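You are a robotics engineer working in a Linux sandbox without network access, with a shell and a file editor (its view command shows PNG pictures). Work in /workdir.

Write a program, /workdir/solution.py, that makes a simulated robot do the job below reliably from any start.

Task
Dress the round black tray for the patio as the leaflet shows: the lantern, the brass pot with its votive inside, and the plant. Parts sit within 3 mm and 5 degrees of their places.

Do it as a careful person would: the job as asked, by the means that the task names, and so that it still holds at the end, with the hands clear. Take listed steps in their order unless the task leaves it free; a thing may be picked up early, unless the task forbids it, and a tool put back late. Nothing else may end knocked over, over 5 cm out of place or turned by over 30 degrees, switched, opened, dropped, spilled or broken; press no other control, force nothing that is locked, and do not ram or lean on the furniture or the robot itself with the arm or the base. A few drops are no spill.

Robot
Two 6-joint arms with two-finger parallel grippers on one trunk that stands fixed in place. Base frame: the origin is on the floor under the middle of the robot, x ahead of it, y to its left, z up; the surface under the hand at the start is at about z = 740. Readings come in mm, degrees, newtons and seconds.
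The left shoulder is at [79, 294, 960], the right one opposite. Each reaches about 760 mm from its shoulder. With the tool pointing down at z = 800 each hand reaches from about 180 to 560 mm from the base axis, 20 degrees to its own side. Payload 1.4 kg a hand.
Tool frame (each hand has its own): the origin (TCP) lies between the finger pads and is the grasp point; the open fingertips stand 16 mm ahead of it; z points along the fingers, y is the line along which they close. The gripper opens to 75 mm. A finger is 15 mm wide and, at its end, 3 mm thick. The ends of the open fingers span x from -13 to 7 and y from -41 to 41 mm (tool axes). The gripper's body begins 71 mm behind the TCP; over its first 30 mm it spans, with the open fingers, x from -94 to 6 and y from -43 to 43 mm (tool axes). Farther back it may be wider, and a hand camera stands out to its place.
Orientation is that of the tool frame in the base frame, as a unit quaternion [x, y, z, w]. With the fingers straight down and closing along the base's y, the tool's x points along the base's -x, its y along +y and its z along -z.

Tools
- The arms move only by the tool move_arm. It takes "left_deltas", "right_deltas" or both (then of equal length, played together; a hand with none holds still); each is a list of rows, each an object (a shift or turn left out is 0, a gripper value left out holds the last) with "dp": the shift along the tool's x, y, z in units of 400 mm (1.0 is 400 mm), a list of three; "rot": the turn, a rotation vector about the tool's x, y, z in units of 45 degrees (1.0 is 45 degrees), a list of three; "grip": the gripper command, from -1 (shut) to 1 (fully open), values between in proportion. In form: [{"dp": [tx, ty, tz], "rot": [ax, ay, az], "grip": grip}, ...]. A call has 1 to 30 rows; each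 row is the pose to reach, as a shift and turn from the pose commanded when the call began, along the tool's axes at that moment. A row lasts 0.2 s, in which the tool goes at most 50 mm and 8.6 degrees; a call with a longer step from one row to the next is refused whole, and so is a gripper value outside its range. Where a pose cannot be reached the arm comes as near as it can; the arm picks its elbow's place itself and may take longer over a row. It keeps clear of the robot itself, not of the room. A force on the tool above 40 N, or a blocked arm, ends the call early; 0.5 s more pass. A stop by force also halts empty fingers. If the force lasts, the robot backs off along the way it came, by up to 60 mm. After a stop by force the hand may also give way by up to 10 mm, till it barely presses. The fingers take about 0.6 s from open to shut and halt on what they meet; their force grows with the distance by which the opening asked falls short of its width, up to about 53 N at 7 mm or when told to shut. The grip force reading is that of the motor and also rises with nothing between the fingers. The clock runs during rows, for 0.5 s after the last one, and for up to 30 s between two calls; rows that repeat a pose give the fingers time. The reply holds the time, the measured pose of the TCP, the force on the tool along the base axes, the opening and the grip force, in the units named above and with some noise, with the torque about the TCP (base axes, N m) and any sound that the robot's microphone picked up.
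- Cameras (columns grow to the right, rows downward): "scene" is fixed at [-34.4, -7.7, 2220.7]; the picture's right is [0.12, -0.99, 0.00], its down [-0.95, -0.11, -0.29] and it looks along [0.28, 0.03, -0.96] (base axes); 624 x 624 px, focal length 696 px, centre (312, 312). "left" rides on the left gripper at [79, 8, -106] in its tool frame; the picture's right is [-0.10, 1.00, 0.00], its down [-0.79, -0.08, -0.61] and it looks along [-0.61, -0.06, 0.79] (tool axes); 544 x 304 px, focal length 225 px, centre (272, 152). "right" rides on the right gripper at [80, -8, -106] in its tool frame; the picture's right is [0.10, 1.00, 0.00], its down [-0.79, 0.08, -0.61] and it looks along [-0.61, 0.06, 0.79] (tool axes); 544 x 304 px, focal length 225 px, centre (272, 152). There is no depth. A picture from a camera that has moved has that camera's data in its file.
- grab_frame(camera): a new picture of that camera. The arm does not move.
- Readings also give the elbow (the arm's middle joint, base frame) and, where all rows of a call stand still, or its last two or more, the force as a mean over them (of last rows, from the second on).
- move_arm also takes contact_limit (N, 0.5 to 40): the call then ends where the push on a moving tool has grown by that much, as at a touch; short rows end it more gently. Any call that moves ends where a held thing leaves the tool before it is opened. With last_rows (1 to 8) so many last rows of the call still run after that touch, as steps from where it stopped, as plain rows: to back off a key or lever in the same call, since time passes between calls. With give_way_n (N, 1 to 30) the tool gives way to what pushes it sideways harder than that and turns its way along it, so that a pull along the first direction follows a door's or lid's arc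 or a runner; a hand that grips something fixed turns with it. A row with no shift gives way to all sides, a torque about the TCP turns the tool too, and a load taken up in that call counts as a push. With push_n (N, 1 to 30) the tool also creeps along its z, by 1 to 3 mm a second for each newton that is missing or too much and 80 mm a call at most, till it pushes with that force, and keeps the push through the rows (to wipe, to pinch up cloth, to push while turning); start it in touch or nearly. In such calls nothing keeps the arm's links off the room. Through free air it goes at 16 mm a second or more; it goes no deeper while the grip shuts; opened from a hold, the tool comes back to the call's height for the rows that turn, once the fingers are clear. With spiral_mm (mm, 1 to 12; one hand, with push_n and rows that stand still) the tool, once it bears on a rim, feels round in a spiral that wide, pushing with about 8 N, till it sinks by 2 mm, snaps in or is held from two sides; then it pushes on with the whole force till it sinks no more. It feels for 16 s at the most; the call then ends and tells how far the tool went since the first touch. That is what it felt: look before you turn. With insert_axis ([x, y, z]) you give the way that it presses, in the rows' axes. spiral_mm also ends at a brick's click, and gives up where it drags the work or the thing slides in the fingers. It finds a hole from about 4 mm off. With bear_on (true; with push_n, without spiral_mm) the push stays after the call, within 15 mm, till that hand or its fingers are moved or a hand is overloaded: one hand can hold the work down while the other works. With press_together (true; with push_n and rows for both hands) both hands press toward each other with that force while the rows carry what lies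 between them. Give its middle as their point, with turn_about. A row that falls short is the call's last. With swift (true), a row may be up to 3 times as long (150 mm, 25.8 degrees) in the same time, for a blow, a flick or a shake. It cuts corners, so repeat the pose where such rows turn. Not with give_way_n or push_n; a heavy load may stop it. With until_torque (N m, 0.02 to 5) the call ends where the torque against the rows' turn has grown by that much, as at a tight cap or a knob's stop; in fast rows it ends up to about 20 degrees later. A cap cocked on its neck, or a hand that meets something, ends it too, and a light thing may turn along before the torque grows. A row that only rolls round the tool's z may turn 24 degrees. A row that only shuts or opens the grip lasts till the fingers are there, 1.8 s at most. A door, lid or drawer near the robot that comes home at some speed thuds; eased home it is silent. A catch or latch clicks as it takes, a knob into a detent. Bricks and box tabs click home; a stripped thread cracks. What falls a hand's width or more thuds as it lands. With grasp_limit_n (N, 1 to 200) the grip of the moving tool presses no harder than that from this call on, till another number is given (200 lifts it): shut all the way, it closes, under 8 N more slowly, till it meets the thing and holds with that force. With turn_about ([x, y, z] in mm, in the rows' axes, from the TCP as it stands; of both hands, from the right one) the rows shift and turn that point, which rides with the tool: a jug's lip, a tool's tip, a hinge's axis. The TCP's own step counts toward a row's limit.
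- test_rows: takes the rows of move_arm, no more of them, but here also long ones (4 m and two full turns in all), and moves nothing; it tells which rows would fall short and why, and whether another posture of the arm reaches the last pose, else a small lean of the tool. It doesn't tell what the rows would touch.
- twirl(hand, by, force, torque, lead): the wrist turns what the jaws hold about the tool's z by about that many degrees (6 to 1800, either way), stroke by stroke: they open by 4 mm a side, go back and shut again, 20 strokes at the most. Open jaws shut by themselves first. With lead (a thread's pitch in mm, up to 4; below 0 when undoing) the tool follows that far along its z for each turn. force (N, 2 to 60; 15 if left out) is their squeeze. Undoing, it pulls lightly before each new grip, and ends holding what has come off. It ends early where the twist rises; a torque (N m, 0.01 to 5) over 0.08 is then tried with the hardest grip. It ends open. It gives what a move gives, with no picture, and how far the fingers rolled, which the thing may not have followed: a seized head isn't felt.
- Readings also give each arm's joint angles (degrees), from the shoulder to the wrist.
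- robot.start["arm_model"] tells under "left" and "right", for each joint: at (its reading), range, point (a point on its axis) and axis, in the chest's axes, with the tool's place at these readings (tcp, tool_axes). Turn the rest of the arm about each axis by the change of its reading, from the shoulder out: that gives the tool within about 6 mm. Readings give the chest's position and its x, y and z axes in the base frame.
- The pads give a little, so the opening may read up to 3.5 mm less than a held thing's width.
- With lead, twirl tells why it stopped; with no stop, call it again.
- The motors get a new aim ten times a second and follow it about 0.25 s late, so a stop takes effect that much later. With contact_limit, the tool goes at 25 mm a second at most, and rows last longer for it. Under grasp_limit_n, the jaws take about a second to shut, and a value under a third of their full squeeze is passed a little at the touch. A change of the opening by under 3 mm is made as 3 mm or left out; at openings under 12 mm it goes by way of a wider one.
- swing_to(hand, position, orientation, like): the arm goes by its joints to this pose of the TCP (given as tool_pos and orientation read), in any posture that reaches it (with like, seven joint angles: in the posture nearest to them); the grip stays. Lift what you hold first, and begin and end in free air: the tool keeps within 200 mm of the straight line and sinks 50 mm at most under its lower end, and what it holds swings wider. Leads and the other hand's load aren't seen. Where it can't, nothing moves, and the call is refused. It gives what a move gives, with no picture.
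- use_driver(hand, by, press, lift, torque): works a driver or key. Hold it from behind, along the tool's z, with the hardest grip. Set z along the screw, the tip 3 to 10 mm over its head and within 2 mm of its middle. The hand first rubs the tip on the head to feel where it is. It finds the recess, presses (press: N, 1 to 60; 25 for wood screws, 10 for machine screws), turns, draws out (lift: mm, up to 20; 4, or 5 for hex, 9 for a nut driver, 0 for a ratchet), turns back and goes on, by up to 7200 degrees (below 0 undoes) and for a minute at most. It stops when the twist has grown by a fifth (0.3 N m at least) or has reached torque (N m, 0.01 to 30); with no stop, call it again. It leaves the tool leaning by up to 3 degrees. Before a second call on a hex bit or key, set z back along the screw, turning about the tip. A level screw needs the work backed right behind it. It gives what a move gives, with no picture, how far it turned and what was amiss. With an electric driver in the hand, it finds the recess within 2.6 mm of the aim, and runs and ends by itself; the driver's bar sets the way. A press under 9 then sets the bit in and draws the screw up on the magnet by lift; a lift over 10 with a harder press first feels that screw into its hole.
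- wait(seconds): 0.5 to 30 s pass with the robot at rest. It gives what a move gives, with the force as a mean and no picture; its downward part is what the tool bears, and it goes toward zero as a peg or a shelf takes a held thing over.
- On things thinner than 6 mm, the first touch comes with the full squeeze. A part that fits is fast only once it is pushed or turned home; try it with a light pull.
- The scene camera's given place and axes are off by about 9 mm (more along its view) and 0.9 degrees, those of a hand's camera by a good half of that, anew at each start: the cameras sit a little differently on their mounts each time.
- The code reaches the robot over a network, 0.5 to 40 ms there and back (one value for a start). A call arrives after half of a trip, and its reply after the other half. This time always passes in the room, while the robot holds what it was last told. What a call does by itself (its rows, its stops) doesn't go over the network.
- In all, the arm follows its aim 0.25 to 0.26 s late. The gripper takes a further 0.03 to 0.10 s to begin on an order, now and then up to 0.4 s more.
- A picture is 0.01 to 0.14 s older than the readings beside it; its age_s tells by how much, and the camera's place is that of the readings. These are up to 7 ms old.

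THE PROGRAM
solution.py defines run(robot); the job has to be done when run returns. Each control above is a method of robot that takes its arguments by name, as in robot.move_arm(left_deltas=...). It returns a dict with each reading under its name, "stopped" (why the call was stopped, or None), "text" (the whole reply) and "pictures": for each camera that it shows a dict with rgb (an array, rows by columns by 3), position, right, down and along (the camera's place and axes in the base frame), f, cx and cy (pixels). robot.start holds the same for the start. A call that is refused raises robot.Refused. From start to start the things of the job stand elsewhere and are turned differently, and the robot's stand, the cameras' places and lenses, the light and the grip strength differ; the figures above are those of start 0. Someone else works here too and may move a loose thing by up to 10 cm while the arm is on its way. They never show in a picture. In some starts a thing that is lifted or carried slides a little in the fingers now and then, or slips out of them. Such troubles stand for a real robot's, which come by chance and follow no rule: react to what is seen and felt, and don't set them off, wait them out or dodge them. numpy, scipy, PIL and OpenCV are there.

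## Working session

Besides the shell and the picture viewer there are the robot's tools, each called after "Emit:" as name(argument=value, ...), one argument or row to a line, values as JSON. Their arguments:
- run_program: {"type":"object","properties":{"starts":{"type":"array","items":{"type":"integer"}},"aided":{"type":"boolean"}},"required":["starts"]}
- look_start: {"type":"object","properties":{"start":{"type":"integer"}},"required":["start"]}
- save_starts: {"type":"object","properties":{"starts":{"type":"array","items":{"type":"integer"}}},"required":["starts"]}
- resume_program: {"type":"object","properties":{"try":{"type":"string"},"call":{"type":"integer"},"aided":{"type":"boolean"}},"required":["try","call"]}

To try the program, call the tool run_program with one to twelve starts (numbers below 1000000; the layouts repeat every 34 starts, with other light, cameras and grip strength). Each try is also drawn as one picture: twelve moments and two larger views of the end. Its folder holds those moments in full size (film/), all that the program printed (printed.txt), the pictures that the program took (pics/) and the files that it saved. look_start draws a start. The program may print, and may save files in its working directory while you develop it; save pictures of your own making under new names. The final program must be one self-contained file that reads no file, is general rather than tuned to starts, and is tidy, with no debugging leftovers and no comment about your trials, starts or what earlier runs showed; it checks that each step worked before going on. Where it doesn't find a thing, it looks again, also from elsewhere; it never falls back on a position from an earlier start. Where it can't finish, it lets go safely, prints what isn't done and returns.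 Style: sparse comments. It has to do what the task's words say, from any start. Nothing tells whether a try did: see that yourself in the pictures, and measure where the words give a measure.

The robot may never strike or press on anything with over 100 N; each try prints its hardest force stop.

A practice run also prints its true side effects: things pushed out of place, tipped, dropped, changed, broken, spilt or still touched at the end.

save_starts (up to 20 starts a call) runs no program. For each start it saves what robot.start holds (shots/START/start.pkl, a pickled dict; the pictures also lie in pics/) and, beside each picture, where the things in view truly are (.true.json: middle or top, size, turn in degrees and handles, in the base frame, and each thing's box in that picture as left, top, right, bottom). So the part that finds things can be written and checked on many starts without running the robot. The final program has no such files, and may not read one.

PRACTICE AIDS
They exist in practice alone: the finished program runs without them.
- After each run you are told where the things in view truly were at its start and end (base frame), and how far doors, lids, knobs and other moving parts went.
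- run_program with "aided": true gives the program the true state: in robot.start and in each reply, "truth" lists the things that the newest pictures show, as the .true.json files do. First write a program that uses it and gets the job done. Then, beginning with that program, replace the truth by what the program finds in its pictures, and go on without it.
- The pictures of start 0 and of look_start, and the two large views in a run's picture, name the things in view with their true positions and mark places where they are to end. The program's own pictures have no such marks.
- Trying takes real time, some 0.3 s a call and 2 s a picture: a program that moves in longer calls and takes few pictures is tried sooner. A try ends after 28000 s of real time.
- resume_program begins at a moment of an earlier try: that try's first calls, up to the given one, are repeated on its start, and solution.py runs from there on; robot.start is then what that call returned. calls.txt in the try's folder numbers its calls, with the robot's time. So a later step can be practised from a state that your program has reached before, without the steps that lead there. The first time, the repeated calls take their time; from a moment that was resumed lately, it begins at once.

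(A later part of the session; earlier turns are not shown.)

```bash
cd /workdir && cat src/g_hands*
```

```text
# ---------------------------------------------------------------- handling

AROUND = spin(Z, np.arange(0, 360, 10) * RAD)


class Hold:
    """A way to hold a thing: tool poses in its frame, each with a cost, to be turned about its axis."""

    def __init__(self, grasps, width, depth, newtons, least=None, spare=26):
        self.grasps, self.width, self.depth, self.newtons = grasps, width, depth, newtons
        self.least, self.opening = least or max(width - 6, 1), min(width + spare, OPEN)


def upright_hold(wall, width, tips, top, newtons):
    """By a wall of this radius, or with 0 across the middle, from the height of the tips up to the top."""
    grasps = []
    for pitch, side in itertools.product(np.array([-35, -25, -15, 0, 8, 16, 24, 32, 40, 48]) * RAD, (1, -1) if wall else (0,)):
        T = spin(Y, np.pi - pitch)
        pad = carry(T, subdivide(FINGER[:7] * [1, 0, 1], 1))
        lift = tips - pad[:, Z].min()
        inside = pad[pad[:, Z] + lift < top, X]
        middle = (inside.min() + inside.max()) / 2 if wall else carry(T, np.array([[-1., 0, 7]]))[0, X]
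        across = side * (wall - np.ptp(inside) ** 2 / 16 / wall) if wall else 0
        grasps.append((shift(-middle, across, lift) @ T, ((pitch - 13 * RAD) / (30 * RAD)) ** 2))
    return Hold(grasps, width, top - tips, newtons)


def slanted(height, slant, deep=6):
    """A grasp across the axis, with the fingers at this angle to it."""
    return shift(z=height) @ spin(Y, np.pi - slant * RAD) @ shift(1, 0, -deep)


def lying_hold(height, width, newtons):
    slants = 42, 48, 54, 62, 75, 90, 110, 126, 135
    return Hold([(slanted(height, side * slant, 7), 0) for slant in slants for side in (1, -1)], width, 30, newtons, spare=22)


HOLDS = {'planter': upright_hold(53.7, 5.2, 80.5, 97, 200), 'pot': upright_hold(50.5, 4, 38, 61.5, 200),
         'sleeve': upright_hold(51.1, 5.8, 124, 149.5, 200), 'lantern base': upright_hold(0, 56.4, 10.5, 27.5, 35),
         'votive': upright_hold(0, 40, 21, 43.5, 20), 'candle': upright_hold(0, 46, 52, 90, 25),
         'pot lid': upright_hold(0, 16, 29, 44.5, 35), 'lantern lid': upright_hold(0, 22, 27.5, 42.5, 35),
         'sprig': Hold([(slanted(70 + slant / 3, slant), (slant - 48) / 16) for slant in (48, 55, 62, 69, 76)], 37, 34, 8, 27, 27)}
BY_LEAVES = Hold([(slanted(height + 6 * (slant < 50), side * slant), abs(slant - 90) / 40 + abs(height - 100) / 4)
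                  for height in (100, 112) for slant in (90, 70, 110, 56, 130, 48, 42, 37, 141) for side in (1, -1)], 37, 34, 8, 27, 27)
BY_STEM = Hold([(slanted(max(height - less, 9), side * slant, 8), 1 + abs(slant - 90) / 40 + less / 15) for less in (0, 18, 37)
                for height, slant in ((32, 90), (42, 108), (22, 72), (46, 122), (14, 55), (46, 134), (12, 45), (46, 145), (10, 36), (46, 157))
                if less < height for side in (1, -1)], 7, 16, 15, 2, 22)
ASKEW = Hold([(slanted(height, side * slant, deep) @ spin(Z, skew * RAD), dislike + abs(skew) / 6)
              for skew in (0, 12, -12, 24, -24, 42, -42) for height, deep, dislike in ((106, 8, 3), (102, 14, 4.5), (110, 15, 8), (118, 8, 15))
              for slant in (36, 42, 48, 55, 64, 78) for side in (1, -1)], 37, 30, 8, 22, 33)
TURNING = {'sprig': (BY_LEAVES, BY_STEM, ASKEW), 'votive': [lying_hold(24, 40, 20)], 'candle': [lying_hold(50, 46, 25)]}


class Seat:
    """Where a part belongs: on its host, so far down inside a rim, and to be brought in from so high.

    root: the seat on the tray that it stands over.
    """

    def __init__(self, host, offset, depth=0., clear=0., root=None, leeway=1.):
        self.host, self.offset, self.depth, self.hover = host, np.array(offset), depth, max(clear + 14, depth + 32)
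        self.root, self.leeway = root or self, leeway + .3 * bool(depth)

    def spot(self):
        return self.host.spot() + (self.host.pose()[:3, :3] @ self.offset if self.host.name == 'planter' else self.offset)

    def target(self):
        """The spot to aim at: within its play, toward where the plan has it."""
        off = (self.root.spot() - self.spot()) * [1, 1, 0]
        return self.spot() + off / max(1.4, norm(off))

    def holds(self, sprig):
        return sprig.T is not None and norm(sprig.spot() - self.spot()) < 6 and sprig.tilt() < 10 * RAD

    def miss(self, thing):
        """How far a thing is beside and above its seat."""
        off = thing.spot() - self.spot()
        dbg('over', thing.name, off, thing.tilt() / RAD)
        return norm(off[:2]), off[Z]


class Hands(Planner):
    """Picking parts up and setting them down."""

    def __init__(self, robot):
        super().__init__(robot)
        self.seats, self.placed = {}, {}

    def stack(self, seat):
        """The parts that have been placed over the same spot of the tray, from the bottom up."""
        return [thing for thing, its in self.placed.items() if its.root is seat.root]

    def sighted(self, view, thing, least=.5):
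        fit = view.fits.get(thing)
        if thing in self.sprigs and (not fit or fit.count < 28):
            return self.leafy(view, thing)
        return bool(fit and fit.match > least)

    @staticmethod
    def backed(tools, way, up=UP):
        """Tool poses drawn back this far, as near to a direction as the plane of the fingers allows."""
        across = tools[..., :3, 1]
        return pose(tools[..., :3, :3], tools[..., :3, 3] + way * unit(up - across * (across @ up)[..., None]))

    @staticmethod
    def way_in(thing):
        """The direction that the fingers come from: along the axis of a thing that is held by its wall."""
        return UP if thing.name in TURNING else thing.pose()[:3, 2]

    def headroom(self, thing):
        """How far a part has to rise to come out of its seat, if it is in there."""
        seat = self.seats.get(thing.name)
        if not (seat and seat.depth and seat.host.T is not None):
            return 0
        off = thing.spot() - seat.spot()
        return np.clip(seat.hover - off[Z], 0, seat.hover) if norm(off[:2]) < 30 else 0

    def stand_cost(self, arm, tools, rise, opening, thing, up=UP, extra=0., limit=None):
        """How awkward it is to come down to each of these tool poses. After setbacks, chance has a say.

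        With a limit, only the best pose is sought, and only if it costs less than that.
        """
        q = arm.solve(self.backed(tools, np.array([0, rise / 2, rise])[:, None, None], up))
        least = np.where(within(q, 2 * RAD).all(0) & (tools[:, Z, Z] < .1), self.strain(q[0]) + .7 * self.strain(q[2]), np.inf)
        least += extra + .7 * min(self.setbacks, 3) * (self.random.random(len(least)) + self.random.random())
        order, cost = np.argsort(least)[:np.isfinite(least).sum()], np.full(len(least), np.inf)
        order = order[(carry(tools[order], hand_dots(opening))[..., Z] - HAND_RADII).min(1) > TABLE]
        for k in np.split(order, range(40, len(order), 40)) if len(order) else ():
            if limit is not None and least[k[0]] + .2 > min(limit, cost.min()):
                break
            room = self.clearance(arm, q[:, k], opening, [thing], TABLE, True).min(0)
            cost[k] = least[k] + np.where(room > 1.5, np.maximum(1 - room / 20, 0) ** 2 * 5, np.inf)
        return cost

    def take_cost(self, arm, thing, hold, grasp, limit=None):
        """How awkward a grasp is from each side, counting also what would hide the thing from the camera."""
        tools, rise = thing.pose() @ AROUND @ grasp, max(hold.depth + 25, self.headroom(thing))
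        sight = carry(tools, np.outer([.25, .4, .55, .7, .85], arm.lens()[:3, 3]))
        hidden = np.min([shape.distance(carry(inverse(T), sight)) for shape, T in self.bodies([thing])], (0, 2)) < 3
        return self.stand_cost(arm, tools, rise, hold.opening, thing, self.way_in(thing), 4. * hidden, limit)

    def seat_cost(self, arm, thing, seat, grasp):
        hold = HOLDS[thing.name]
        tools = shift(*seat.spot()) @ AROUND @ grasp
        return tools, self.stand_cost(arm, tools, max(seat.hover, hold.depth + 12), hold.width + 10, thing)

    def choose(self, thing, seat, arms):
        """The cost, arm and grasp of the best way to take a thing that also suits its seat, if it has one."""
        hold, options = HOLDS[thing.name], [(np.inf, None, None)]
        for arm, (grasp, dislike) in itertools.product(arms, hold.grasps):
            cost = self.take_cost(arm, thing, hold, grasp) + dislike
            if seat and np.isfinite(cost).any():
                leaving = self.seat_cost(arm, thing, seat, grasp)[1]
                cost += 1.5 * (np.tile(leaving.reshape(4, -1).min(0), 4) if thing is self.planter else leaving.min())
            options.append((cost.min(), arm, AROUND[cost.argmin()] @ grasp))
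        cost, arm, grasp = min(options, key=lambda option: option[0])
        dbg('choose', thing.name, arm and arm.name, cost, 'pitch', arm and np.arccos(-grasp[2, 2]) / RAD)
        return cost, arm, grasp

    def way_out(self, arm):
        """The shift that takes the gripped thing off its place: straight up, unless something hangs over it."""
        if arm.held not in self.sprigs or arm.held.tilt() < 45 * RAD:
            return UP * (45 if arm.held in self.sprigs else max(self.headroom(arm.held), 24))
        ways = np.vstack([[0, 0, 30], circle(75, 8, np.arange(0, 360, 20) * RAD)])
        q = np.nan_to_num([arm.solve(shift(*share * ways.T) @ arm.tool()) for share in (.2, .4, .6, .8, 1)])
        room = np.where(within(q).all(0), self.clearance(arm, q, floor=TABLE - 30), -99)
        return ways[0 if room[-1, 0] > min(8, room[0, 0] + 5) else np.argmax(np.minimum(room, 25).mean(0) + room.min(0))]

    def take(self, arm, thing, hold, grasp):
        """Grips a thing and lifts it, making sure at each stage that it is still there."""
        start, up = thing.pose(), self.way_in(thing)
        socketed = thing in self.sprigs and thing.tilt() < 8 * RAD

        def goal():
            return (upright(thing.pose()) if socketed else thing.pose()) @ grasp

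        def confirm(least):
            if not self.sighted(self.look(arm, thing), thing, least - .03 * self.setbacks) or norm(thing.spot() - start[:3, 3]) > 20:
                thing.missed += 1
                raise Trouble(f'the {thing.name} is not where it was')

        self.park(self.other(arm))
        self.go(arm, arm.solve(self.backed(goal(), hold.depth + 25, up)), hold.opening)
        arm.hold = hold
        for way in (hold.depth + 4, 0):
            confirm(.45)
            arm.glide(self.backed(goal(), way, up), 3.)
        thing.shaded = True
        for allowed in (1.5, 2.5, 3.5, 5) if socketed else (4, 5, 6, 7 + self.setbacks):
            confirm(.35)
            dbg('at grasp', gap(arm.tool(), goal()) / sigmas(1, 1))
            if norm(gap(arm.tool(), goal())[:3]) < allowed:
                break
            arm.glide(goal(), touching=True)
        else:
            raise Trouble(f'the fingers are not around the {thing.name}')
        arm.grip(0, hold.newtons)
        dbg('gripped', thing.name, arm.width)
        tool = arm.tool()
        skew = np.cross(tool[:3, 1], thing.T[:3, 2]) * (tool[:3, 1] @ thing.T[:3, 2]) * (hold is ASKEW or socketed)
        thing.nudge(lever((thing.spot() - tool[:3, 3]) * (not socketed)) @ np.r_[0, 0, 0, skew])
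        thing.loosen((2, 2, .7), np.array([1.5, 1.5, 3]) + abs(skew) / RAD / 3, tool[:3, 3])
        self.look(arm, thing)
        if not arm.grips():
            raise Trouble(f'the {thing.name} is not in the fingers')
        thing.hand_to(arm)
        arm.glide(shift(*self.way_out(arm)) @ arm.tool(), 3., touching=True)
        self.check_load(arm, .6, 2)
        dbg('lifted', thing.name, arm.width, gap(thing.T, inverse(grasp)) / sigmas(1, 1))

    def check_load(self, arm, mm, degrees, *others, eye=None):
        """Looks how the held thing lies in the fingers now."""
        thing = arm.held
        thing.loosen((mm, mm, mm + .5), degrees)
        self.look(eye or arm, *others, thing)
        if not arm.grips() or thing.missed > 1:
            raise Trouble(f'the {thing.name} has slipped')
        for other in others:
            if other.missed > 1:
                raise Trouble(f'the {other.name} is not where it was')

    def aim(self, arm, tool, spot):
        """The tool pose near this one in which the held thing stands upright on a spot."""
        R = upright(tool @ arm.held.T)[:3, :3]
        if arm.held is self.planter:
            R = turn([0, 0, -wrap(np.arctan2(R[1, 0], R[0, 0]), np.pi / 2)]) @ R
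        return pose(R, spot) @ inverse(arm.held.T)

    def approaches(self, arm, seat):
        """Tool poses for setting the held thing down, the best first."""
        tools, cost = self.seat_cost(arm, arm.held, seat, inverse(arm.held.T))
        cost += .1 * np.nan_to_num(abs(arm.solve(tools) - arm.q)[:, 5])
        if arm.held is self.planter and seat.leeway < 5:
            cost[np.arange(len(cost)) % 9 > 0] = np.inf
        if not np.isfinite(cost).any():
            raise Trouble(f'the {arm.held.name} cannot be brought to its place')
        return tools[np.argsort(cost)[:np.isfinite(cost).sum()]]

    def second_opinion(self, arm, seat):
        """Has the other hand look at the held part from the side."""
        watcher = self.other(arm)
        try:
            self.view_from(watcher, arm.held.spot() + [0, 0, 5], 190 + arm.held.shape.height / 2, 55, row=80, through=[arm.held])
        except Trouble:
            return
        self.check_load(arm, 1.5, 2, seat.host, eye=watcher)
        seat.miss(arm.held)  # dbg
        self.park(watcher)

    def lower(self, arm, seat):
        """Brings the held part down on its seat, again and again until it sits right.

        The aim learns from misses: in the air (drift), on the seat's rim (shy) and inside it (lead).
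        """
        thing, tool = arm.held, self.approaches(arm, seat)[0]
        drift, shy, lead = np.zeros((3, 3))

        def move(height):
            above = thing.spot()[Z] - seat.spot()[Z]
            touching = min(height, above) < seat.depth + 1.5
            if touching and height > max(above, seat.depth):
                arm.glide(shift(z=height + 3 - above) @ arm.tool(), touching=True)
            spot = seat.target() - drift - (shy if height > 0 else lead)
            arm.glide(self.aim(arm, tool, spot + [0, 0, height]), touching=height < seat.depth + 1.5)
            for other in self.stack(seat) if touching else ():
                other.loosen((.8, .8, 0))
            self.check_load(arm, .2, .5, seat.host)
            seat.miss(thing)  # dbg
            off = thing.spot() - seat.target() + shy * (height > 0)
            if height > seat.depth or not seat.depth:
                drift[:2] = np.clip(drift[:2] + .35 * np.clip(off[:2], -2, 2), -2.5, 2.5)
            elif off[Z] > seat.depth - 2.5:
                shy[:2] = np.clip(shy[:2] + .7 * off[:2] / max(norm(off[:2]), 1), -1.3, 1.3)
            elif height < 0:
                lead[:2] = np.clip(lead[:2] + .55 * np.clip(off[:2], -2, 2), -1.6, 1.6)
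            dbg('aim', drift[:2], shy[:2], lead[:2], level=2)
            return norm(off[:2]), off[Z]

        self.go(arm, arm.solve(shift(z=seat.hover) @ tool))
        self.check_load(arm, .3, .7, seat.host)
        for attempt in range(8):
            if seat.depth and attempt in ((0, 2, 4) if thing.name == 'pot lid' else (1, 3)):
                move(seat.hover)
                self.second_opinion(arm, seat)
            if attempt == 0 or seat.depth:
                move(seat.depth + 16)
            for more in (0, .3, .6, .9) if seat.depth else (1.5, 3):
                if move(seat.depth + 6)[0] < 1 + more:
                    break
            if seat.depth > 12 and move(seat.depth - 6)[1] > seat.depth - 2.5:
                continue
            beside, above = move(-1.5)
            if above > 1.5 and beside < seat.leeway:
                beside, above = move(-3)
            if beside < seat.leeway + .1 * attempt and above < 3 and thing.tilt() < 3 * RAD:
                return
        raise Trouble(f'the {thing.name} does not go into its place')

    def let_go(self, arm):
        """Opens the fingers and draws them clear."""
        thing, hold = arm.held, arm.hold
        if thing:
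            thing.hand_to(None)
        arm.grip(min(hold.width + 13, OPEN) if thing else hold.opening)
        if thing:
            thing.loosen(1.5, 1.5)
        arm.hold = None
        arm.glide(self.backed(arm.tool(), hold.depth + 12, self.way_in(thing) if thing else UP), 4.)

    def sink(self, arm):
        """Lowers the held thing straight down, as far as there is room."""
        tools = shift(z=-np.arange(0, 240, 1.5)) @ arm.tool()
        q = arm.solve(tools)
        free = within(q, -RAD) & (self.clearance(arm, np.nan_to_num(q)) > -1)
        arm.glide(tools[max(free.argmin() - 1, 0)], touching=True)

    def free_spots(self, arm, thing, avoid=None):
        """Places on the table where a part has room to stand, the best first."""
        x, y = grid(np.arange(-60, 260, 40.), arm.side * np.arange(230, 480, 40.))
        spots = self.tray.spot() + np.c_[x, y, 0 * x]
        room = np.min([shape.distance(carry(inverse(T), spots + [0, 0, 10])) for shape, T in self.solids([thing])], 0) - thing.shape.radius
        worth = np.minimum(room, 70) - .05 * norm(spots - thing.spot(), axis=1)
        if avoid:
            worth += .3 * np.minimum(norm(spots - avoid.spot(), axis=1), 300)
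        order = np.argsort(-worth)
        return spots[order[room[order] > 12]]

    def set_aside(self, arm, avoid=None):
        """Stands the held part on a free stretch of the table. False if the arm cannot."""
        for spot in self.free_spots(arm, arm.held, avoid):
            seat = Seat(self.tray, spot - self.tray.spot(), leeway=10)
            if self.seat_cost(arm, arm.held, seat, inverse(arm.held.T))[1].min() < 9 + min(self.setbacks, 3):
                tool = self.approaches(arm, seat)[0]
                self.go(arm, arm.solve(self.aim(arm, tool, spot + [0, 0, 25])))
                self.check_load(arm, .5, 1)
                arm.glide(self.aim(arm, tool, spot - [0, 0, 2]), touching=True)
                thing = arm.held
                self.let_go(arm)
                self.rest(thing, self.tray, seat.spot, 100.)
                self.look(arm, thing)
                return True
        return False

    def beds(self, arm, thing):
        """Free places on the table to lay a thing, those from which it is easily set upright first, and their costs."""
        x, y, heading = grid(np.arange(-120, 200, 40.), arm.side * np.arange(210, 460, 40.), np.arange(0, 360, 20) * RAD)
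        beds = shift(*(self.tray.spot() + np.c_[x, y, 0 * x]).T) @ spin(Z, heading) @ thing.shape.on_side
        skin = carry(beds, thing.shape.skin)
        room = np.min([shape.distance(carry(inverse(T), skin)).min(1) for shape, T in self.solids([thing])], 0)
        beds, room = beds[room > 15], room[room > 15]
        grasp = HOLDS['sprig'].grasps[1][0] if thing in self.sprigs else TURNING.get(thing.name, [HOLDS[thing.name]])[0].grasps[2][0]
        cost = np.minimum(self.stand_cost(arm, beds @ grasp, 60, OPEN, thing), 10) + 3 * np.maximum(1 - room / 50, 0)
        return beds[np.argsort(cost)], np.sort(cost)

    def laying(self, arm, thing, hold, grasp, beds, costs, limit):
        """The cost and tool pose of the best way to lay a thing down with this grasp, or to let it go just over the table."""
        tools = (beds[:, None] @ AROUND[::2] @ grasp).reshape(-1, 4, 4)
        extra = costs.repeat(len(AROUND) // 2) + 4 * tools[:, Z, Y] ** 2
        for lift in 0, 10:
            cost = self.stand_cost(arm, shift(z=lift) @ tools, hold.depth + 20, hold.width + 14, thing, extra=extra + lift / 3, limit=limit)
            if np.isfinite(cost).any():
                return cost.min(), shift(z=lift) @ tools[cost.argmin()]
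        return np.inf, None

    def rearrangement(self, arm, thing):
        """The cost, hold and grasp of the best way to stand a part up, or to lay a thing out better, or at least nearer."""
        beds, costs = self.beds(arm, thing)
        upright = (shift(*self.free_spots(arm, thing)[:24].T)[:, None] @ AROUND[::2]).reshape(-1, 4, 4)
        best = np.inf, None, None
        for hold in TURNING.get(thing.name, [HOLDS[thing.name]]):
            for grasp, dislike in hold.grasps:
                if dislike > best[0]:
                    continue
                taking = self.take_cost(arm, thing, hold, grasp, best[0] - dislike) + dislike
                left = best[0] - taking.min() if np.isfinite(taking).any() else 0
                if left > 0:
                    putting = min(self.laying(arm, thing, hold, grasp, beds[:60], costs[:60], min(left, 12))[0], 12)
                    if thing not in self.sprigs:
                        putting = self.stand_cost(arm, upright @ grasp, 40, hold.opening, thing, limit=8).min(initial=putting + 8)
                    if putting < left:
                        best = taking.min() + putting, hold, AROUND[taking.argmin()] @ grasp
        return best

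    def lay_down(self, arm):
        """Lays the held thing on a free stretch of the table."""
        thing, grasp = arm.held, inverse(arm.held.T)
        grasp = spin(Z, -np.arctan2(-grasp[X, Y], grasp[Y, Y])) @ grasp
        beds, costs = self.beds(arm, thing)
        tool = self.laying(arm, thing, arm.hold, grasp, beds[:400], costs[:400], np.inf)[1]
        if tool is None:
            raise Trouble(f'there is no free place for the {thing.name}')
        swings = arm.hold is BY_STEM  # the leaves may sink, and must not catch on anything
        self.go(arm, arm.solve(shift(z=25) @ tool), level=TABLE + 150 * swings)
        self.check_load(arm, 1, 2)
        self.sink(arm)
        self.let_go(arm)
        thing.loosen((8, 8, 3), (2, 2, 3))
        self.look(arm, thing)

    def put_down(self, arm, avoid=None):
        if self.headroom(arm.held) > 10:
            arm.glide(shift(z=self.headroom(arm.held)) @ arm.tool(), 3., touching=True)
        if arm.held not in self.sprigs and self.set_aside(arm, avoid):
            return
        if arm.held.name not in TURNING:
            raise Trouble(f'there is no free place for the {arm.held.name}')
        self.lay_down(arm)
```

```bash
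cd /workdir && cat src/i_job*
```

```text
# ---------------------------------------------------------------- the job

FLOOR = 5.
PLAN = (7.7, -84.7), (-76.7, 35.8), (69.9, 48.3)  # the leaflet's plant, pot and lantern, from the tray's middle
SWEEP = (660, 110, 30), (630, 380, 25), (440, 440, 5), (430, 240, 5), (270, 360, 0)
SPRIG_SWEEP = (340, -380, 38), (200, -490, 20), (120, -270, 15), (-20, -400, 5), (-90, -520, 0)
SEARCH_ORDER = 'leaflet', 'planter', 'sleeve', 'pot', 'lantern base', 'lantern lid', 'pot lid', 'candle', 'votive', 'block'


class Job(Gardener):
    """The leaflet's steps, each checked and tried again if it went wrong."""

    def __init__(self, robot):
        super().__init__(robot)
        tray, pot, base, sleeve = (self.parts[name] for name in ('tray', 'pot', 'lantern base', 'sleeve'))
        self.redos_left = 4
        right, front, back = (Seat(tray, (x, y, FLOOR)) for x, y in PLAN)
        self.seats = {'planter': right, 'pot': front, 'lantern base': back,
                      'votive': Seat(pot, (0, 0, 5), 7.5, 57, front), 'candle': Seat(base, (0, 0, 7), 20.5, 0, back),
                      'sleeve': Seat(base, (0, 0, 7), 8.5, 90, back),
                      'pot lid': Seat(pot, (0, 0, 54.7), 7, 0, front), 'lantern lid': Seat(sleeve, (0, 0, 142.7), 7, 0, back)}

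    def survey(self, arm, spots, distance=400, lowest=None, bearing=None):
        """Pictures of spots of the table, leaving out those that the camera cannot get to."""
        views = []
        for x, y, slant in spots:
            try:
                self.view_from(arm, np.array([x, y, TABLE]), distance, slant, row=78, bearing=bearing,
                               lowest=lowest or (940 if x < 500 else 990), through=self.known())
                views.append(self.look(arm))
            except Trouble as trouble:
                dbg('skipped view', x, y, trouble)
        return views

    def sweep(self, arm, jitter=0.):
        """Pictures of an arm's side of the table."""
        self.park(self.other(arm))
        spots = np.array(SWEEP) * [1, arm.side, 1] + [0, 40, 0]
        return self.survey(arm, spots + self.random.normal(size=spots.shape) * [jitter, jitter, 0], 400 - jitter)

    def calibrate(self, arm):
        """Looks at the tray from several sides."""
        self.park(self.other(arm))
        views = []
        for slant, twist in (20, 0), (10, 55), (28, -50), (5, -20), (35, 20), (15, 80):
            spot = np.array([400, 45 + 40 * arm.side, TABLE]) if self.tray.T is None else self.tray.spot()
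            self.view_from(arm, spot, 370, slant, twist=twist * arm.side * RAD, row=95, lowest=975, through=self.known())
            views.append(self.look(arm, *[self.tray] * (self.tray.T is not None)))
            if self.tray.T is None:
                self.find(self.tray, views[-1:])
            if sum(self.sighted(view, self.tray) for view in views) == 3:
                self.learn_wood(views)
                return views
        self.tray.T = None
        raise Trouble('the tray was not found')

    def explore(self):
        views = []
        for arm in self.arms:
            views += self.calibrate(arm)[:1] + self.sweep(arm)
        for more in (True, True, False):
            for name in SEARCH_ORDER:
                if self.parts[name].T is None:
                    self.find(self.parts[name], views)
            if all(part.T is not None for part in self.parts.values()) or not more:
                break
            views = self.sweep(self.right, 40) + self.sweep(self.left, 40)
        if self.leaflet.T is None:
            raise Trouble('the leaflet was not found')
        self.spot_sprigs()

    def loose_sprigs(self):
        return [sprig for sprig in self.sprigs if sprig not in self.placed]

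    def spot_sprigs(self):
        """Finds the loose sprigs anew, also behind the leaflet and, after setbacks, on the tray."""
        arm, jitter = self.right, 12 * min(self.setbacks, 4)
        for either in self.arms:
            self.rise(either)
        self.park(self.left)
        views = []
        for spot, slant, distance, bearing in ((100, -200), 50, 300, -100), ((70, -230), 35, 260, -135):
            x, y = (self.leaflet.T @ [*spot, 0, 1])[:2] + self.random.normal(size=2) * jitter / 2
            views += self.survey(arm, [(x, y, slant)], distance + 20, 900, bearing * RAD)
        spots = np.array(SPRIG_SWEEP + ((0, -60, 15), (-60, -200, 10)) * (self.setbacks > 1), float)
        spots[:, :2] += self.tray.spot()[:2] + self.random.normal(size=(len(spots), 2)) * jitter
        views += self.survey(arm, spots, 335, 920)
        if self.block.T is None or self.block.missed > 1:
            self.find(self.block, views)
        self.find_sprigs(views, self.loose_sprigs())

    def nearest_arm(self, spot):
        return min(self.arms, key=lambda arm: norm((arm.shoulder - spot) * [0, 1, 0] + [0, 30, 0]))

    def rise(self, arm):
        """Lifts a hand straight up, above all that may stand where it is not expected."""
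        height = TABLE + 200 - arm.tool()[Z, 3]
        if height > 0:
            self.go(arm, self.raised(arm, arm.q, height))

    def end_views(self, thing):
        """Pictures of a lying part from above and from both its ends, which tell its top from its bottom."""
        x, y, _ = thing.middle()
        arm, heading = self.nearest_arm(thing.spot()), np.arctan2(thing.T[Y, Z], thing.T[X, Z])
        self.park(self.other(arm))
        return [view for slant, end in ((45, 0), (45, np.pi), (10, 0))
                for view in self.survey(arm, [(x, y, slant)], 170 + thing.shape.height, TABLE + 60, heading + end)]

    def search(self, thing):
        """Looks for a lost part: around where it last was, then over the whole table."""
        last, thing.T = None if thing.T is None else thing.spot(), None
        seat = self.seats.get(thing.name)

        def spotted(views, near=None):
            if seat and seat.depth and seat.host in self.placed and self.find(thing, views, seat.spot()[Z] + 2, seat.spot(), 30, lean=3):
                return True
            levels = (TABLE, near), (TABLE + FLOOR, self.tray.spot())
            if any(self.find(thing, views, *level) for level in levels):
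                return True
            for z, around in levels if thing.shape.on_side is not None else ():
                if self.find(thing, views, z, around, lying=True):
                    middle = thing.middle()
                    return self.find(thing, self.end_views(thing) + views[-2:], z, middle, lying=True)
            return len(views) > 4 and self.find(thing, views, TABLE + 9, near, lean=8)

        for arm in self.arms:
            self.rise(arm)
        if last is not None:
            arm, views = self.nearest_arm(last), []
            self.park(self.other(arm))
            for dx, dy in (0, 0), (70, 70), (-70, -70), (70, -70), (-70, 70):
                views += self.survey(arm, [(last[X] + dx, last[Y] + dy, 5)], 330, 940)
                if len(views) > 1 and spotted(views, last):
                    return
        views = []
        for arm in self.arms:
            views += self.sweep(arm, 30) + self.survey(arm, [(*self.tray.spot()[:2], 10)])
        if not spotted(views):
            raise Trouble(f'the {thing.name} was not found')

    def inspect(self, thing, distance=210, times=None):
        """Looks at a thing from close by, and finds a part again if it has gone."""
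        is_sprig = thing in self.sprigs
        wanted = times or 1 + is_sprig
        for slant in 15, 32, 5, 40, 22:
            if thing.T is None or thing.missed > 1:
                if is_sprig:
                    break
                self.search(thing)
            spot = thing.middle() + UP * thing.shape.height / 2 * thing.T[Z, Z] * (not is_sprig)
            arm = self.nearest_arm(spot)
            self.park(self.other(arm))
            self.view_from(arm, spot, distance, slant, through=[thing, *self.sprigs])
            missed = thing.missed
            if self.sighted(self.look(arm, thing), thing):
                thing.missed, wanted = 0, wanted - 1
            else:
                thing.missed = max(thing.missed, missed + 1)
            if not wanted:
                return
        raise Trouble(f'the {thing.name} cannot be made out')

    def put_aside(self, thing, avoid):
        self.inspect(thing)
        _, arm, grasp = self.choose(thing, None, self.arms)
        if not arm:
            raise Trouble(f'the {thing.name} is out of reach')
        self.take(arm, thing, HOLDS[thing.name], grasp)
        self.put_down(arm, avoid)

    def stand_up(self, thing):
        """Sets a part that has fallen over upright, after turning it on the table if need be."""
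        for _ in range(3):
            if thing.tilt() < 45 * RAD:
                return
            (_, hold, grasp), arm = min(((self.rearrangement(arm, thing), arm) for arm in self.arms), key=lambda option: option[0][0])
            dbg('stand up', thing.name, arm.name, _, hold and np.arccos(-grasp[2, 2]) / RAD)
            if not hold:
                self.make_room(thing, lambda: any(self.rearrangement(arm, thing)[1] for arm in self.arms))
            else:
                self.take(arm, thing, hold, grasp)
                self.put_down(arm)
            self.inspect(thing)
        raise Trouble(f'the {thing.name} lies on its side')

    def make_room(self, thing, works):
        """Moves a neighbour without which taking a thing works, or else the thing itself, to a free place."""
        loose = [other for other in self.known() if other.name in self.seats and other not in self.placed]
        for other in sorted(loose, key=lambda other: norm(other.spot() - thing.spot()) or np.inf):
            if other is not thing:
                T, other.T = other.T, None
                helps, other.T = norm(T[:3, 3] - thing.spot()) < 300 and works(), T
            if (other is thing or helps) and self.choose(other, None, self.arms)[1]:
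                return self.put_aside(other, thing)
        raise Trouble(f'the {thing.name} is out of reach')

    def sits(self, arm, thing, seat):
        """Whether a part that has been let go shows in its place."""
        self.rest(thing, seat.host, seat.spot, 1. if seat.depth else 100.)
        views = [self.look(arm, seat.host, thing)]
        for slant in (0, 20):
            self.view_from(arm, thing.spot() + [0, 0, thing.shape.height], 300 - 50 * bool(seat.depth), slant, row=85, through=self.known())
            views.append(self.look(arm, seat.host, thing))
            if self.sighted(views[-1], thing):
                break
        seat.miss(thing)  # dbg
        off = thing.spot() - seat.target()
        twist = wrap(np.arctan2(thing.T[Y, X], thing.T[X, X]), np.pi / 2) if thing is self.planter else 0
        return (any(self.sighted(view, thing) for view in views) and norm(off[:2]) < seat.leeway + .3 + .2 * self.setbacks
                and abs(off[Z]) < 2.5 and max(thing.tilt(), abs(twist)) < 2.5 * RAD)

    def fit_part(self, name):
        thing, seat = self.parts[name], self.seats[name]
        if seat.host.missed and not self.covered(seat.host):
            self.inspect(seat.host, 210 + seat.host.shape.radius)
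        self.inspect(thing)
        self.stand_up(thing)
        if not self.choose(thing, seat, self.arms)[1]:
            self.make_room(thing, lambda: self.choose(thing, seat, self.arms)[1])
            self.inspect(thing)
        _, arm, grasp = self.choose(thing, seat, self.arms)
        if not arm:
            raise Trouble(f'the {name} is out of reach')
        self.take(arm, thing, HOLDS[name], grasp)
        self.lower(arm, seat)
        self.let_go(arm)
        if not self.sits(arm, thing, seat):
            raise Trouble(f'the {name} is not in its place')
        self.placed[thing] = seat
        dbg('placed', name, [(other.name, round(norm((other.spot() - seat.root.spot())[:2]), 1)) for other in self.stack(seat)])

    def strayed(self, thing, limit=2.8):
        """Whether a part that has been placed is no longer where the plan has it."""
        if thing.T is None:
            return True
        off = thing.spot() - self.placed[thing].root.spot()
        return thing not in self.sprigs and (norm(off[:2]) > limit or thing.tilt() > 4 * RAD)

    def undo_strays(self):
        """Frees the first part that has strayed of what stands over it, so that it is set anew."""
        planted = len(self.loose_sprigs()) < len(self.sprigs)
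        for lowest, seat in self.placed.items():
            if lowest in self.sprigs or lowest is self.planter and planted or not self.redos_left:
                continue
            if lowest.missed > 2 and not self.covered(lowest):
                self.persist(self.inspect, lowest, 260)
            if self.strayed(lowest, 2.3 if self.redos_left > 2 else 2.8):
                dbg('UNSTACK', lowest.name)
                self.redos_left -= 1
                stack = self.stack(seat)
                for thing in stack[:stack.index(lowest):-1]:
                    del self.placed[thing]
                    self.persist(self.put_aside, thing, lowest)
                del self.placed[lowest]
                return

    def ready_sprig(self, arm, seat):
        """A sprig that lies well for planting. If none does, one is laid out anew.

        Those that stand in the block come last: pulling at them may jolt others off it.
        """
        for turns_left in (2, 1, 0):
            if any(sprig.T is None or sprig.missed for sprig in self.loose_sprigs()):
                self.spot_sprigs()
            loose = [sprig for sprig in self.loose_sprigs() if sprig.T is not None]
            if not loose:
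                raise Trouble('no more sprigs were found')
            for sprig in filter(seat.holds, loose):
                return sprig
            loose = [sprig for sprig in loose if sprig.tilt() > 8 * RAD or self.setbacks > 3] or loose
            cost, sprig = min(((self.choose(sprig, seat, [arm])[0], sprig) for sprig in loose), key=lambda option: option[0])
            if cost < 15 - 4 * turns_left + self.setbacks or not turns_left:
                break
            better, other = min(((self.rearrangement(arm, sprig)[0], sprig) for sprig in loose), key=lambda option: option[0])
            if not np.isfinite(better) or better > cost + 4:
                break
            self.inspect(other)
            _, hold, grasp = self.rearrangement(arm, other)
            dbg('rearrange', better, hold and hold.width, hold is ASKEW)
            if hold:
                self.take(arm, other, hold, grasp)
                self.lay_down(arm)
                self.inspect(other, times=1)
        return sprig

    def fit_sprig(self, seat):
        arm, views = self.right, []
        sprig = self.ready_sprig(arm, seat)
        if not seat.holds(sprig):
            self.inspect(sprig)
            grasp = self.choose(sprig, seat, [arm])[2]
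            if grasp is None:
                raise Trouble('no sprig is within reach')
            self.take(arm, sprig, HOLDS['sprig'], grasp)
            views.append(self.plant(arm, seat))
        if not (self.shows_planted(sprig, views) and seat.holds(sprig)):
            sprig.missed = 1
            raise Trouble('a sprig is not in its hole')
        self.socket(sprig, seat.spot())
        self.placed[sprig] = seat
        dbg('placed sprig')

    def free_hands(self):
        """Puts down what the hands hold and draws them back."""
        for arm, gently in itertools.product(self.arms, (True, True, False)):
            try:
                if arm.held and arm.grips() and gently:
                    self.put_down(arm)
                elif arm.hold:
                    if arm.held and arm.grips():
                        self.sink(arm)
                    if arm.held:
                        arm.held.missed = 1
                    self.let_go(arm)
            except Trouble as trouble:
                dbg('TROUBLE in recovery', trouble)

    def persist(self, step, *arguments):
        """Tries a step until it has worked."""
        for self.setbacks in range(8):
            try:
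                return step(*arguments)
            except (Trouble, ValueError) as trouble:
                dbg('TROUBLE', repr(trouble), trace=not isinstance(trouble, Trouble))
                last = trouble
                self.free_hands()
        raise last

    def fit_parts(self):
        while to_do := [name for name in self.seats if self.parts[name] not in self.placed]:
            self.persist(self.fit_part, to_do[0])
            self.undo_strays()

    def fit_sprigs(self):
        for sprig in self.loose_sprigs():
            sprig.missed = 1
        for seat in self.holes():
            if all(norm(seat.spot() - taken.spot()) > 20 for taken in self.placed.values()):
                self.persist(self.fit_sprig, seat)

    def review(self):
        """Looks over the finished tray. A sprig that does not show no longer counts as placed."""
        views = []
        for arm in self.arms:
            self.park(self.other(arm))
            self.view_from(arm, self.tray.spot() + [0, 0, 90], 300, 10, row=95, through=self.known())
            views.append(self.look(arm, self.tray, self.parts['lantern lid'], self.parts['pot lid']))
        for sprig in self.sprigs:
            if sprig in self.placed and not self.shows_planted(sprig, views):
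                del self.placed[sprig]
        dbg('review', [(thing.name, round(float(norm((thing.spot() - seat.root.spot())[:2])), 1), thing.missed) for thing, seat in self.placed.items()])

    def left_over(self):
        things = [self.parts[name] for name in self.seats] + self.sprigs
        return [thing.name for thing in things if thing not in self.placed or self.strayed(thing)]

    def dress(self):
        self.persist(self.explore)
        for last_round in False, True:
            self.fit_parts()
            self.fit_sprigs()
            self.persist(self.review)
            if last_round or not self.left_over():
                return
            self.undo_strays()

    def finish(self):
        for arm in self.arms:
            try:
                self.park(arm)
            except Trouble as trouble:
                print(f'Not parked: {trouble}.')
        missing = self.left_over()
        print(f'Not in place: {", ".join(missing)}.' if missing else 'The tray is dressed.')


def run(robot):
    job = Job(robot)
    try:
        job.dress()
    except Exception as trouble:
        dbg('TROUBLE, the last', repr(trouble), trace=True)
        print(f'Stopped: {trouble}.')
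        job.free_hands()
    job.finish()
```

```bash
cd /workdir && cat src/h_sprigs* && cat src/f_plan*
```

```text
# ---------------------------------------------------------------- sprigs

FINGERTIP = np.array([-4.5, 0, 16])


class Gardener(Hands):
    """Sprigs are planted with a slanted grip on their leaves, while the other hand watches."""

    def holes(self):
        """The planter's holes as seats, the farthest first."""
        seats = [Seat(self.planter, hole - [0, 0, SPRIG_DEPTH], SPRIG_DEPTH, SPRIG_DEPTH + 22) for hole in HOLES]
        return sorted(seats, key=lambda seat: -seat.spot() @ [2, 1, 0])

    def lookouts(self, arm, tool, mouth):
        """Readings for the other arm to watch a hole from, from two sides if there is room."""
        watcher, now = self.other(arm), arm.q
        probes = mouth + np.array([[0, 0, 2], [0, 0, 14], [0, 0, 30]])
        arm.q = arm.solve(self.aim(arm, tool, mouth + [0, 0, 3]))
        posts = [list(itertools.islice(self.viewpoints(watcher, probes, 175, 48, bearing * RAD, row=70), 4)) for bearing in (60, 200, 135)]
        arm.q = now
        return [some for some in posts if some]

    def plant(self, arm, seat):
        """Sets the held sprig into a hole. It is let go only once it has gone well in."""
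        sprig, watcher = arm.held, self.other(arm)
        for tool in self.approaches(arm, seat):
            if posts := self.lookouts(arm, tool, seat.spot() + [0, 0, SPRIG_DEPTH]):
                break
        else:
            raise Trouble('the hole cannot be watched')

        def move(height, aside=0.):
            above = sprig.spot()[Z] - seat.spot()[Z] - SPRIG_DEPTH
            touching = min(height, above) < 2
            if touching and height > max(above, 0):
                arm.glide(shift(z=height + 2 - above) @ arm.tool(), touching=True)
            arm.glide(self.aim(arm, tool, seat.spot() + aside + [0, 0, SPRIG_DEPTH + height]), touching=height < 2)
            if touching:
                self.planter.loosen((.2, .2, 0), (0, 0, .2))
            self.check_load(arm, .15, .7 + touching, self.planter, eye=watcher)
            beside, above = seat.miss(sprig)
            return beside, above - SPRIG_DEPTH

        def enters(depth):
            beside, above = move(-depth)
            return beside < 2.5 and above < 4 - depth

        def take_bearings(mm, degrees):
            self.check_load(arm, mm, degrees, self.planter)
            seen = 0
            for some in posts:
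                try:
                    self.go_to_any(watcher, some)
                except Trouble:
                    continue
                self.check_load(arm, 0, 0, self.planter, eye=watcher)
                seat.miss(sprig)  # dbg
                seen += 1
            if not seen:
                raise Trouble('the hole cannot be watched')
            posts.reverse()

        aside = 7 * unit((seat.spot() - self.planter.spot()) * [1, 1, 0])
        self.go(arm, arm.solve(self.aim(arm, tool, seat.spot() + aside + [0, 0, SPRIG_DEPTH + 32])))
        take_bearings(1, 3)
        move(16, aside)
        for attempt in range(6):
            if attempt > 1:
                move(24)
                take_bearings(1.5, 4)
            move(10)
            for more in (0, .2, .4, .6):
                if move(6)[0] < 1 + more:
                    break
            if enters(9) and enters(21):
                break
        else:
            raise Trouble('the sprig does not go into its hole')
        self.leave_upright(arm, seat, self.aim(arm, tool, seat.spot()))
        view = self.look(watcher, self.planter, sprig)
        self.park(watcher)
        return view

    def leave_upright(self, arm, seat, tool):
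        """A sprig may tip to any side in its hole. So it is let go leaning toward the hand, and then nudged upright."""
        sprig, ahead, drift = arm.held, unit(tool[:3, 2] * [1, 1, 0]), np.zeros(3)

        def fork(depth):
            """The tool pose in which the half-shut fingertips are this deep in the leaves of an upright sprig."""
            return pose(tool[:3, :3], seat.spot() + [0, 0, 108] + (depth - 16) * ahead) @ shift(*-FINGERTIP)

        pivot = seat.spot() + [0, 0, SPRIG_DEPTH / 2]
        with contextlib.suppress(Trouble):
            arm.glide(pose(turn(3.3 * RAD * np.cross(ahead, UP)), pivot) @ shift(*-pivot - [0, 0, .5]) @ tool, touching=True)
        sprig.hand_to(None)
        dbg('release', 50)
        arm.grip(arm.hold.width + 13)
        arm.hold = None
        self.socket(sprig, seat.spot())
        arm.glide(fork(-14), 4.)
        arm.grip(32)
        self.look(arm, self.planter)
        for depth in -3.5, .2, .2, .2:
            arm.glide(shift(*-drift) @ fork(depth))
            self.look(arm, self.planter)
            off = gap(arm.tool() @ shift(*FINGERTIP), fork(depth) @ shift(*FINGERTIP))[:3]
            dbg('nudge', depth, off @ np.c_[ahead, np.cross(UP, ahead), UP] + [depth, 0, 0])
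            if depth + off @ ahead > -.7:
                break
            drift += .6 * np.clip(off, -2.5, 2.5)
        arm.glide(arm.tool() @ shift(z=-25), 4.)

    def shows_planted(self, sprig, views):
        """Whether a sprig shows in its hole: in these pictures, or else in closer ones."""
        if any(self.leafy(view, sprig) for view in views):
            return True
        self.park(self.left)
        for slant in 5, 25, 40:
            self.view_from(self.right, sprig.spot() + [0, 0, LEAVES], 210, slant, through=self.sprigs)
            if self.leafy(self.look(self.right, self.planter), sprig):
                return True
        return False


# ---------------------------------------------------------------- planning

POST = Shape([(0, 0), (52, 0), (52, 125), (0, 125)])
GUARD = Shape([(-156, 0), (156, 0), (156, 63), (-156, 63)], depth=850)
LOW_ZONE = Shape([(-150, 0), (170, 0), (170, 38), (-150, 38)], depth=500)
TALL_ZONE = Shape([(0, 0), (300, 0), (300, 300), (0, 300)], depth=500)
WALL = Shape([(0, 0), (60, 0), (60, 600), (0, 600)], depth=2000)
PARKED = np.array([72, -5, 95, 80, 0, 0]) * RAD


class Planner(Scene):
    """Collision-free moves and places to look from."""

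    def solids(self, ignore=()):
        """The things, the robot's own stand, the wall and the neighbours' stretches of the table."""
        if self.tray.T is None:
            return self.bodies(ignore) + [TRUNK]
        low = 800 + 4 * min(self.setbacks, 4)
        zones = (LOW_ZONE, 0, low), (LOW_ZONE, 0, -low), (TALL_ZONE, 190, 920), (TALL_ZONE, 190, -920), (WALL, 440, 0)
        return self.bodies(ignore) + [TRUNK] + [(zone, shift(*self.tray.spot() + [x, y, 0])) for zone, x, y in zones]

    def clearance(self, arm, q, opening=None, ignore=(), floor=TABLE, alone=False):
        """The least distance to anything, for each row of joint readings. alone: as if it had no load and no partner."""
        centres, radii, T = arm.balls(q, arm.width if opening is None else opening)
        big = radii >= 15
        as_read = carry(shift(z=-797) @ chain(arm.shoulder, q)[0], hand_dots(OPEN))
        guard = 4 * (GUARD.distance(as_read) - np.maximum(radii[9:], 6.5) - 6).min(-1)
        if arm.held and not alone:
            skin = carry(T @ arm.held.T, arm.held.shape.skin)
            centres, radii = np.concatenate([centres, skin], -2), np.r_[radii, np.zeros(skin.shape[-2])]
            big = np.r_[big, np.arange(skin.shape[-2]) % 9 == 0]
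        room = (centres[..., Z] - radii).min(-1) - floor
        room = np.where(room > 0, room * (1 + 2 * alone), room)
        for shape, there in self.solids([arm.held, *ignore]):
            room = np.minimum(room, (shape.distance(carry(inverse(there), centres)) - radii).min(-1) + shape.give)
        post = POST.distance(centres[..., 8:, :] - arm.shoulder + [0, 0, 70]) - radii[8:]
        own = norm(centres[..., 8:, :][..., big[8:], None, :] - centres[..., None, :4, :], axis=-1) - radii[8:][big[8:], None] - 38
        room = np.min([room, guard, post.min(-1), own.min((-1, -2))], 0)
        if alone:
            return room
        theirs, sizes, _ = self.other(arm).balls(self.other(arm).q, self.other(arm).width)
        keep = (sizes >= 15) | (np.arange(len(sizes)) % 6 == 0)
        few = big | (np.arange(len(radii)) % 6 == 0)
        apart = norm(centres[..., few, None, :] - theirs[keep], axis=-1) - radii[few, None] - sizes[keep] - 20
        return np.minimum(room, apart.min((-1, -2)))

    @staticmethod
    def leg(arm, a, b):
        """Joint readings from a to b: straight and without tipping the hand, if the arm can."""
        ends = arm.links(np.array([a, b]))[0]
        f = np.linspace(0, 1, int(max(norm(ends[1, :3, 3] - ends[0, :3, 3]) / 14, abs(b - a).max() / (4 * RAD))) + 3)[:, None]
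        plain = a + f * (b - a)
        R = arm.links(plain)[0][:, :3, :3]
        up = (R @ unit(ends[0, 2, :3] * (1 - f) + ends[1, 2, :3] * f)[..., None])[..., 0]
        level = arm.solve(pose(turn(np.cross(up, [0, 0, 1])) @ R, ends[0, :3, 3] * (1 - f) + ends[1, :3, 3] * f))
        level[[0, -1]] = a, b
        smooth = within(level[1:-1], -RAD).all() and abs(np.diff(level, axis=0)).max() < 12 * RAD
        return level if smooth else plain

    @staticmethod
    def raised(arm, q, height):
        """Readings that put the tool this much higher, as straight above as the arm can."""
        T = arm.links(q)[0]
        inward = unit((arm.shoulder - T[:3, 3]) * [1, 1, 0])
        for back in (0, 15, 40):
            higher = arm.solve(shift(*inward * back + [0, 0, height]) @ T)
            if within(higher):
                return higher
        return np.clip(q - [0, height / 450, 0, 0, 0, 0], LOW, HIGH)

    def route(self, arm, goal, opening, level, margin=14.):
        """The shortest low way to these readings that keeps clear, if possible above a level, as a list of legs."""
        ends = np.array([arm.q, goal])
        spots = arm.links(ends)[0][:, :3, 3]
        floor = TABLE + 14
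        at_ends = self.clearance(arm, ends, opening, floor=floor)
        checked = {}

        def free(a, b):
            key = a.tobytes() + b.tobytes()
            if key not in checked:
                leg = self.leg(arm, a, b)
                T = arm.links(leg)[0]
                needed = margin
                for k in (0, 1):
                    away = np.maximum(norm(T[:, :3, 3] - spots[k], axis=1), 100 * abs(leg - ends[k]).max(1))
                    aside = norm(T[:, :2, 3] - spots[k, :2], axis=1) + 60 * abs(leg - ends[k])[:, [0, 4, 5]].max(1)
                    needed = np.minimum(needed, at_ends[k] - 2 + .08 * away + .3 * aside)
                checked[key] = leg if (self.clearance(arm, leg, opening, floor=floor) >= needed).all() else None
            return checked[key]

        def attempt(stops):
            stops = [q for k, q in enumerate(stops) if k == 0 or abs(q - stops[k - 1]).max() > 1e-4]
            legs = []
            for a, b in zip(stops, stops[1:]):
                legs.append(free(a, b))
                if legs[-1] is None:
                    return None
            return legs

        top = spots[:, Z].max()
        heights = [(0, 0)] + sorted({tuple(np.maximum(z - spots[:, Z], 0)) for z in np.r_[
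            spots[:, Z].min() + np.arange(15, top - spots[:, Z].min(), 25), top + np.array([0, 15, 30, 50, 75, 105, 140, 190])]})
        heights.sort(key=lambda pair: (spots[:, Z] + pair).min() < level)
        stages = [[self.raised(arm, q, h) if h > 1 else q for q, h in zip(ends, pair)] for pair in heights]
        for a, b in stages:
            legs = attempt([arm.q, a, b, goal])
            if legs is not None:
                return legs
        random = np.random.default_rng(0)
        starts = [a for a, _ in stages if attempt([arm.q, a]) is not None]
        stops = [b for _, b in stages if attempt([b, goal]) is not None]
        for k in range(260):
            a, b = starts[random.integers(len(starts))], stops[random.integers(len(stops))]
            f = random.uniform()
            via = a + f * (b - a) + random.normal(size=6) * (6 + k / 8) * RAD
            if within(via) and (not arm.held or arm.links(via)[0][2, :3] @ arm.tool()[2, :3] > .9 - k / 600):
                legs = attempt([arm.q, a, via, b, goal])
                if legs is not None:
                    return legs
        if margin > 5:
            return self.route(arm, goal, opening, level, 5.)
        raise Trouble(f'no free way for the {arm.name} arm')

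    def go(self, arm, goal, opening=None, level=TABLE):
        """Moves to these readings, and sets the empty fingers on the way."""
        legs = self.route(arm, goal, None if opening is None else max(opening, arm.width), level)
        dbg('go', arm.name, len(legs), arm.links(goal)[0][:3, 3], goal / RAD, level=2)
        if legs:
            arm.travel(legs, 26. if arm.held else 42., opening)
        elif opening is not None:
            arm.grip(opening)

    def park(self, arm, insist=True):
        """Swings an arm out to its side, if need be after the other one."""
        goal = PARKED * [arm.side, 1, 1, 1, 1, 1]
        try:
            if abs(goal - arm.q).max() > 3 * RAD:
                self.go(arm, goal, None if arm.held else OPEN)
        except Trouble:
            if not insist or self.other(arm).hold:
                raise
            self.park(self.other(arm), False)
            self.park(arm, False)

    @staticmethod
    def strain(q):
        """A cost for postures near the joints' limits or with the arm stretched out."""
        spare = np.minimum(q - LOW, HIGH - q)
        spare[..., 2] = np.minimum(spare[..., 2], q[..., 2] - STRETCHED)
        return (np.maximum(1 - spare / (22 * RAD), 0) ** 2).sum(-1) + .15 * (q[..., 4:] ** 2).sum(-1)

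    def viewpoints(self, arm, probes, distance, slant=15., bearing=None, twist=None, row=62, lowest=0., through=()):
        """Readings at which these points show well above the fingers, at about this distance and slant; best first."""
        spot = probes.mean(0)
        home = np.arctan2(*(arm.shoulder - spot)[1::-1])
        d, tilt, around, roll = grid(distance * np.array([.85, 1, 1.2, 1.5]), np.arange(0, 80, 9) * RAD,
                                     np.arange(0, 360, 20) * RAD, np.array([0, -30, 30, -60, 60, -90, 90, -125, 125, 180]) * RAD)
        aimed = shift(*spot) @ spin(Z, home + around + np.pi) @ spin(Y, np.pi - tilt) @ shift(z=-d) @ spin(Z, roll + np.pi / 2)
        tools = aimed @ spin(X, np.arctan2(row - CENTRE[1], FOCAL)) @ inverse(arm.lens())
        q = arm.solve(tools)
        cost = abs(tilt / RAD - slant) / 14 + 3.5 * abs(np.log(d / distance)) + self.strain(q) + .4 * norm(q - arm.q, axis=1)
        if bearing is not None:
            cost += 3 * np.sin(tilt) * abs(wrap(home + around - bearing))
        if twist is not None:
            cost += 3 * abs(q[:, 5] - twist)
        order = np.argsort(cost)
        order = order[within(q[order], 2 * RAD) & (tools[order, Z, 3] > lowest)]
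        centres, radii, _ = self.other(arm).balls(self.other(arm).q, self.other(arm).width)
        for first in range(0, len(order), 60):
            batch = order[first:first + 60]
            for k in batch[self.clearance(arm, q[batch], OPEN) > 18]:
                eye = aimed[k, :3, 3]
                ray = np.linspace(probes, eye, 25).reshape(-1, 3)
                if (norm(ray[:, None] - centres, axis=2) > radii + 6).all() and not any(
                        shape.hides(carry(inverse(T), probes), (inverse(T) @ np.r_[eye, 1])[:3], 12., 1.).any() for shape, T in self.bodies(through)):
                    yield q[k]

    def view_from(self, arm, spot, distance, slant=15., **wishes):
        """Moves the camera to where it sees a spot."""
        self.go_to_any(arm, self.viewpoints(arm, spot + circle(18, 0, np.arange(4) * np.pi / 2), distance, slant, **wishes))

    def go_to_any(self, arm, goals):
        for goal in itertools.islice(goals, 6):
            try:
                return self.go(arm, goal, None if arm.held else OPEN)
            except Trouble as trouble:
                dbg('no way', trouble)
        raise Trouble(f'the {arm.name} camera finds no place to look from')
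```

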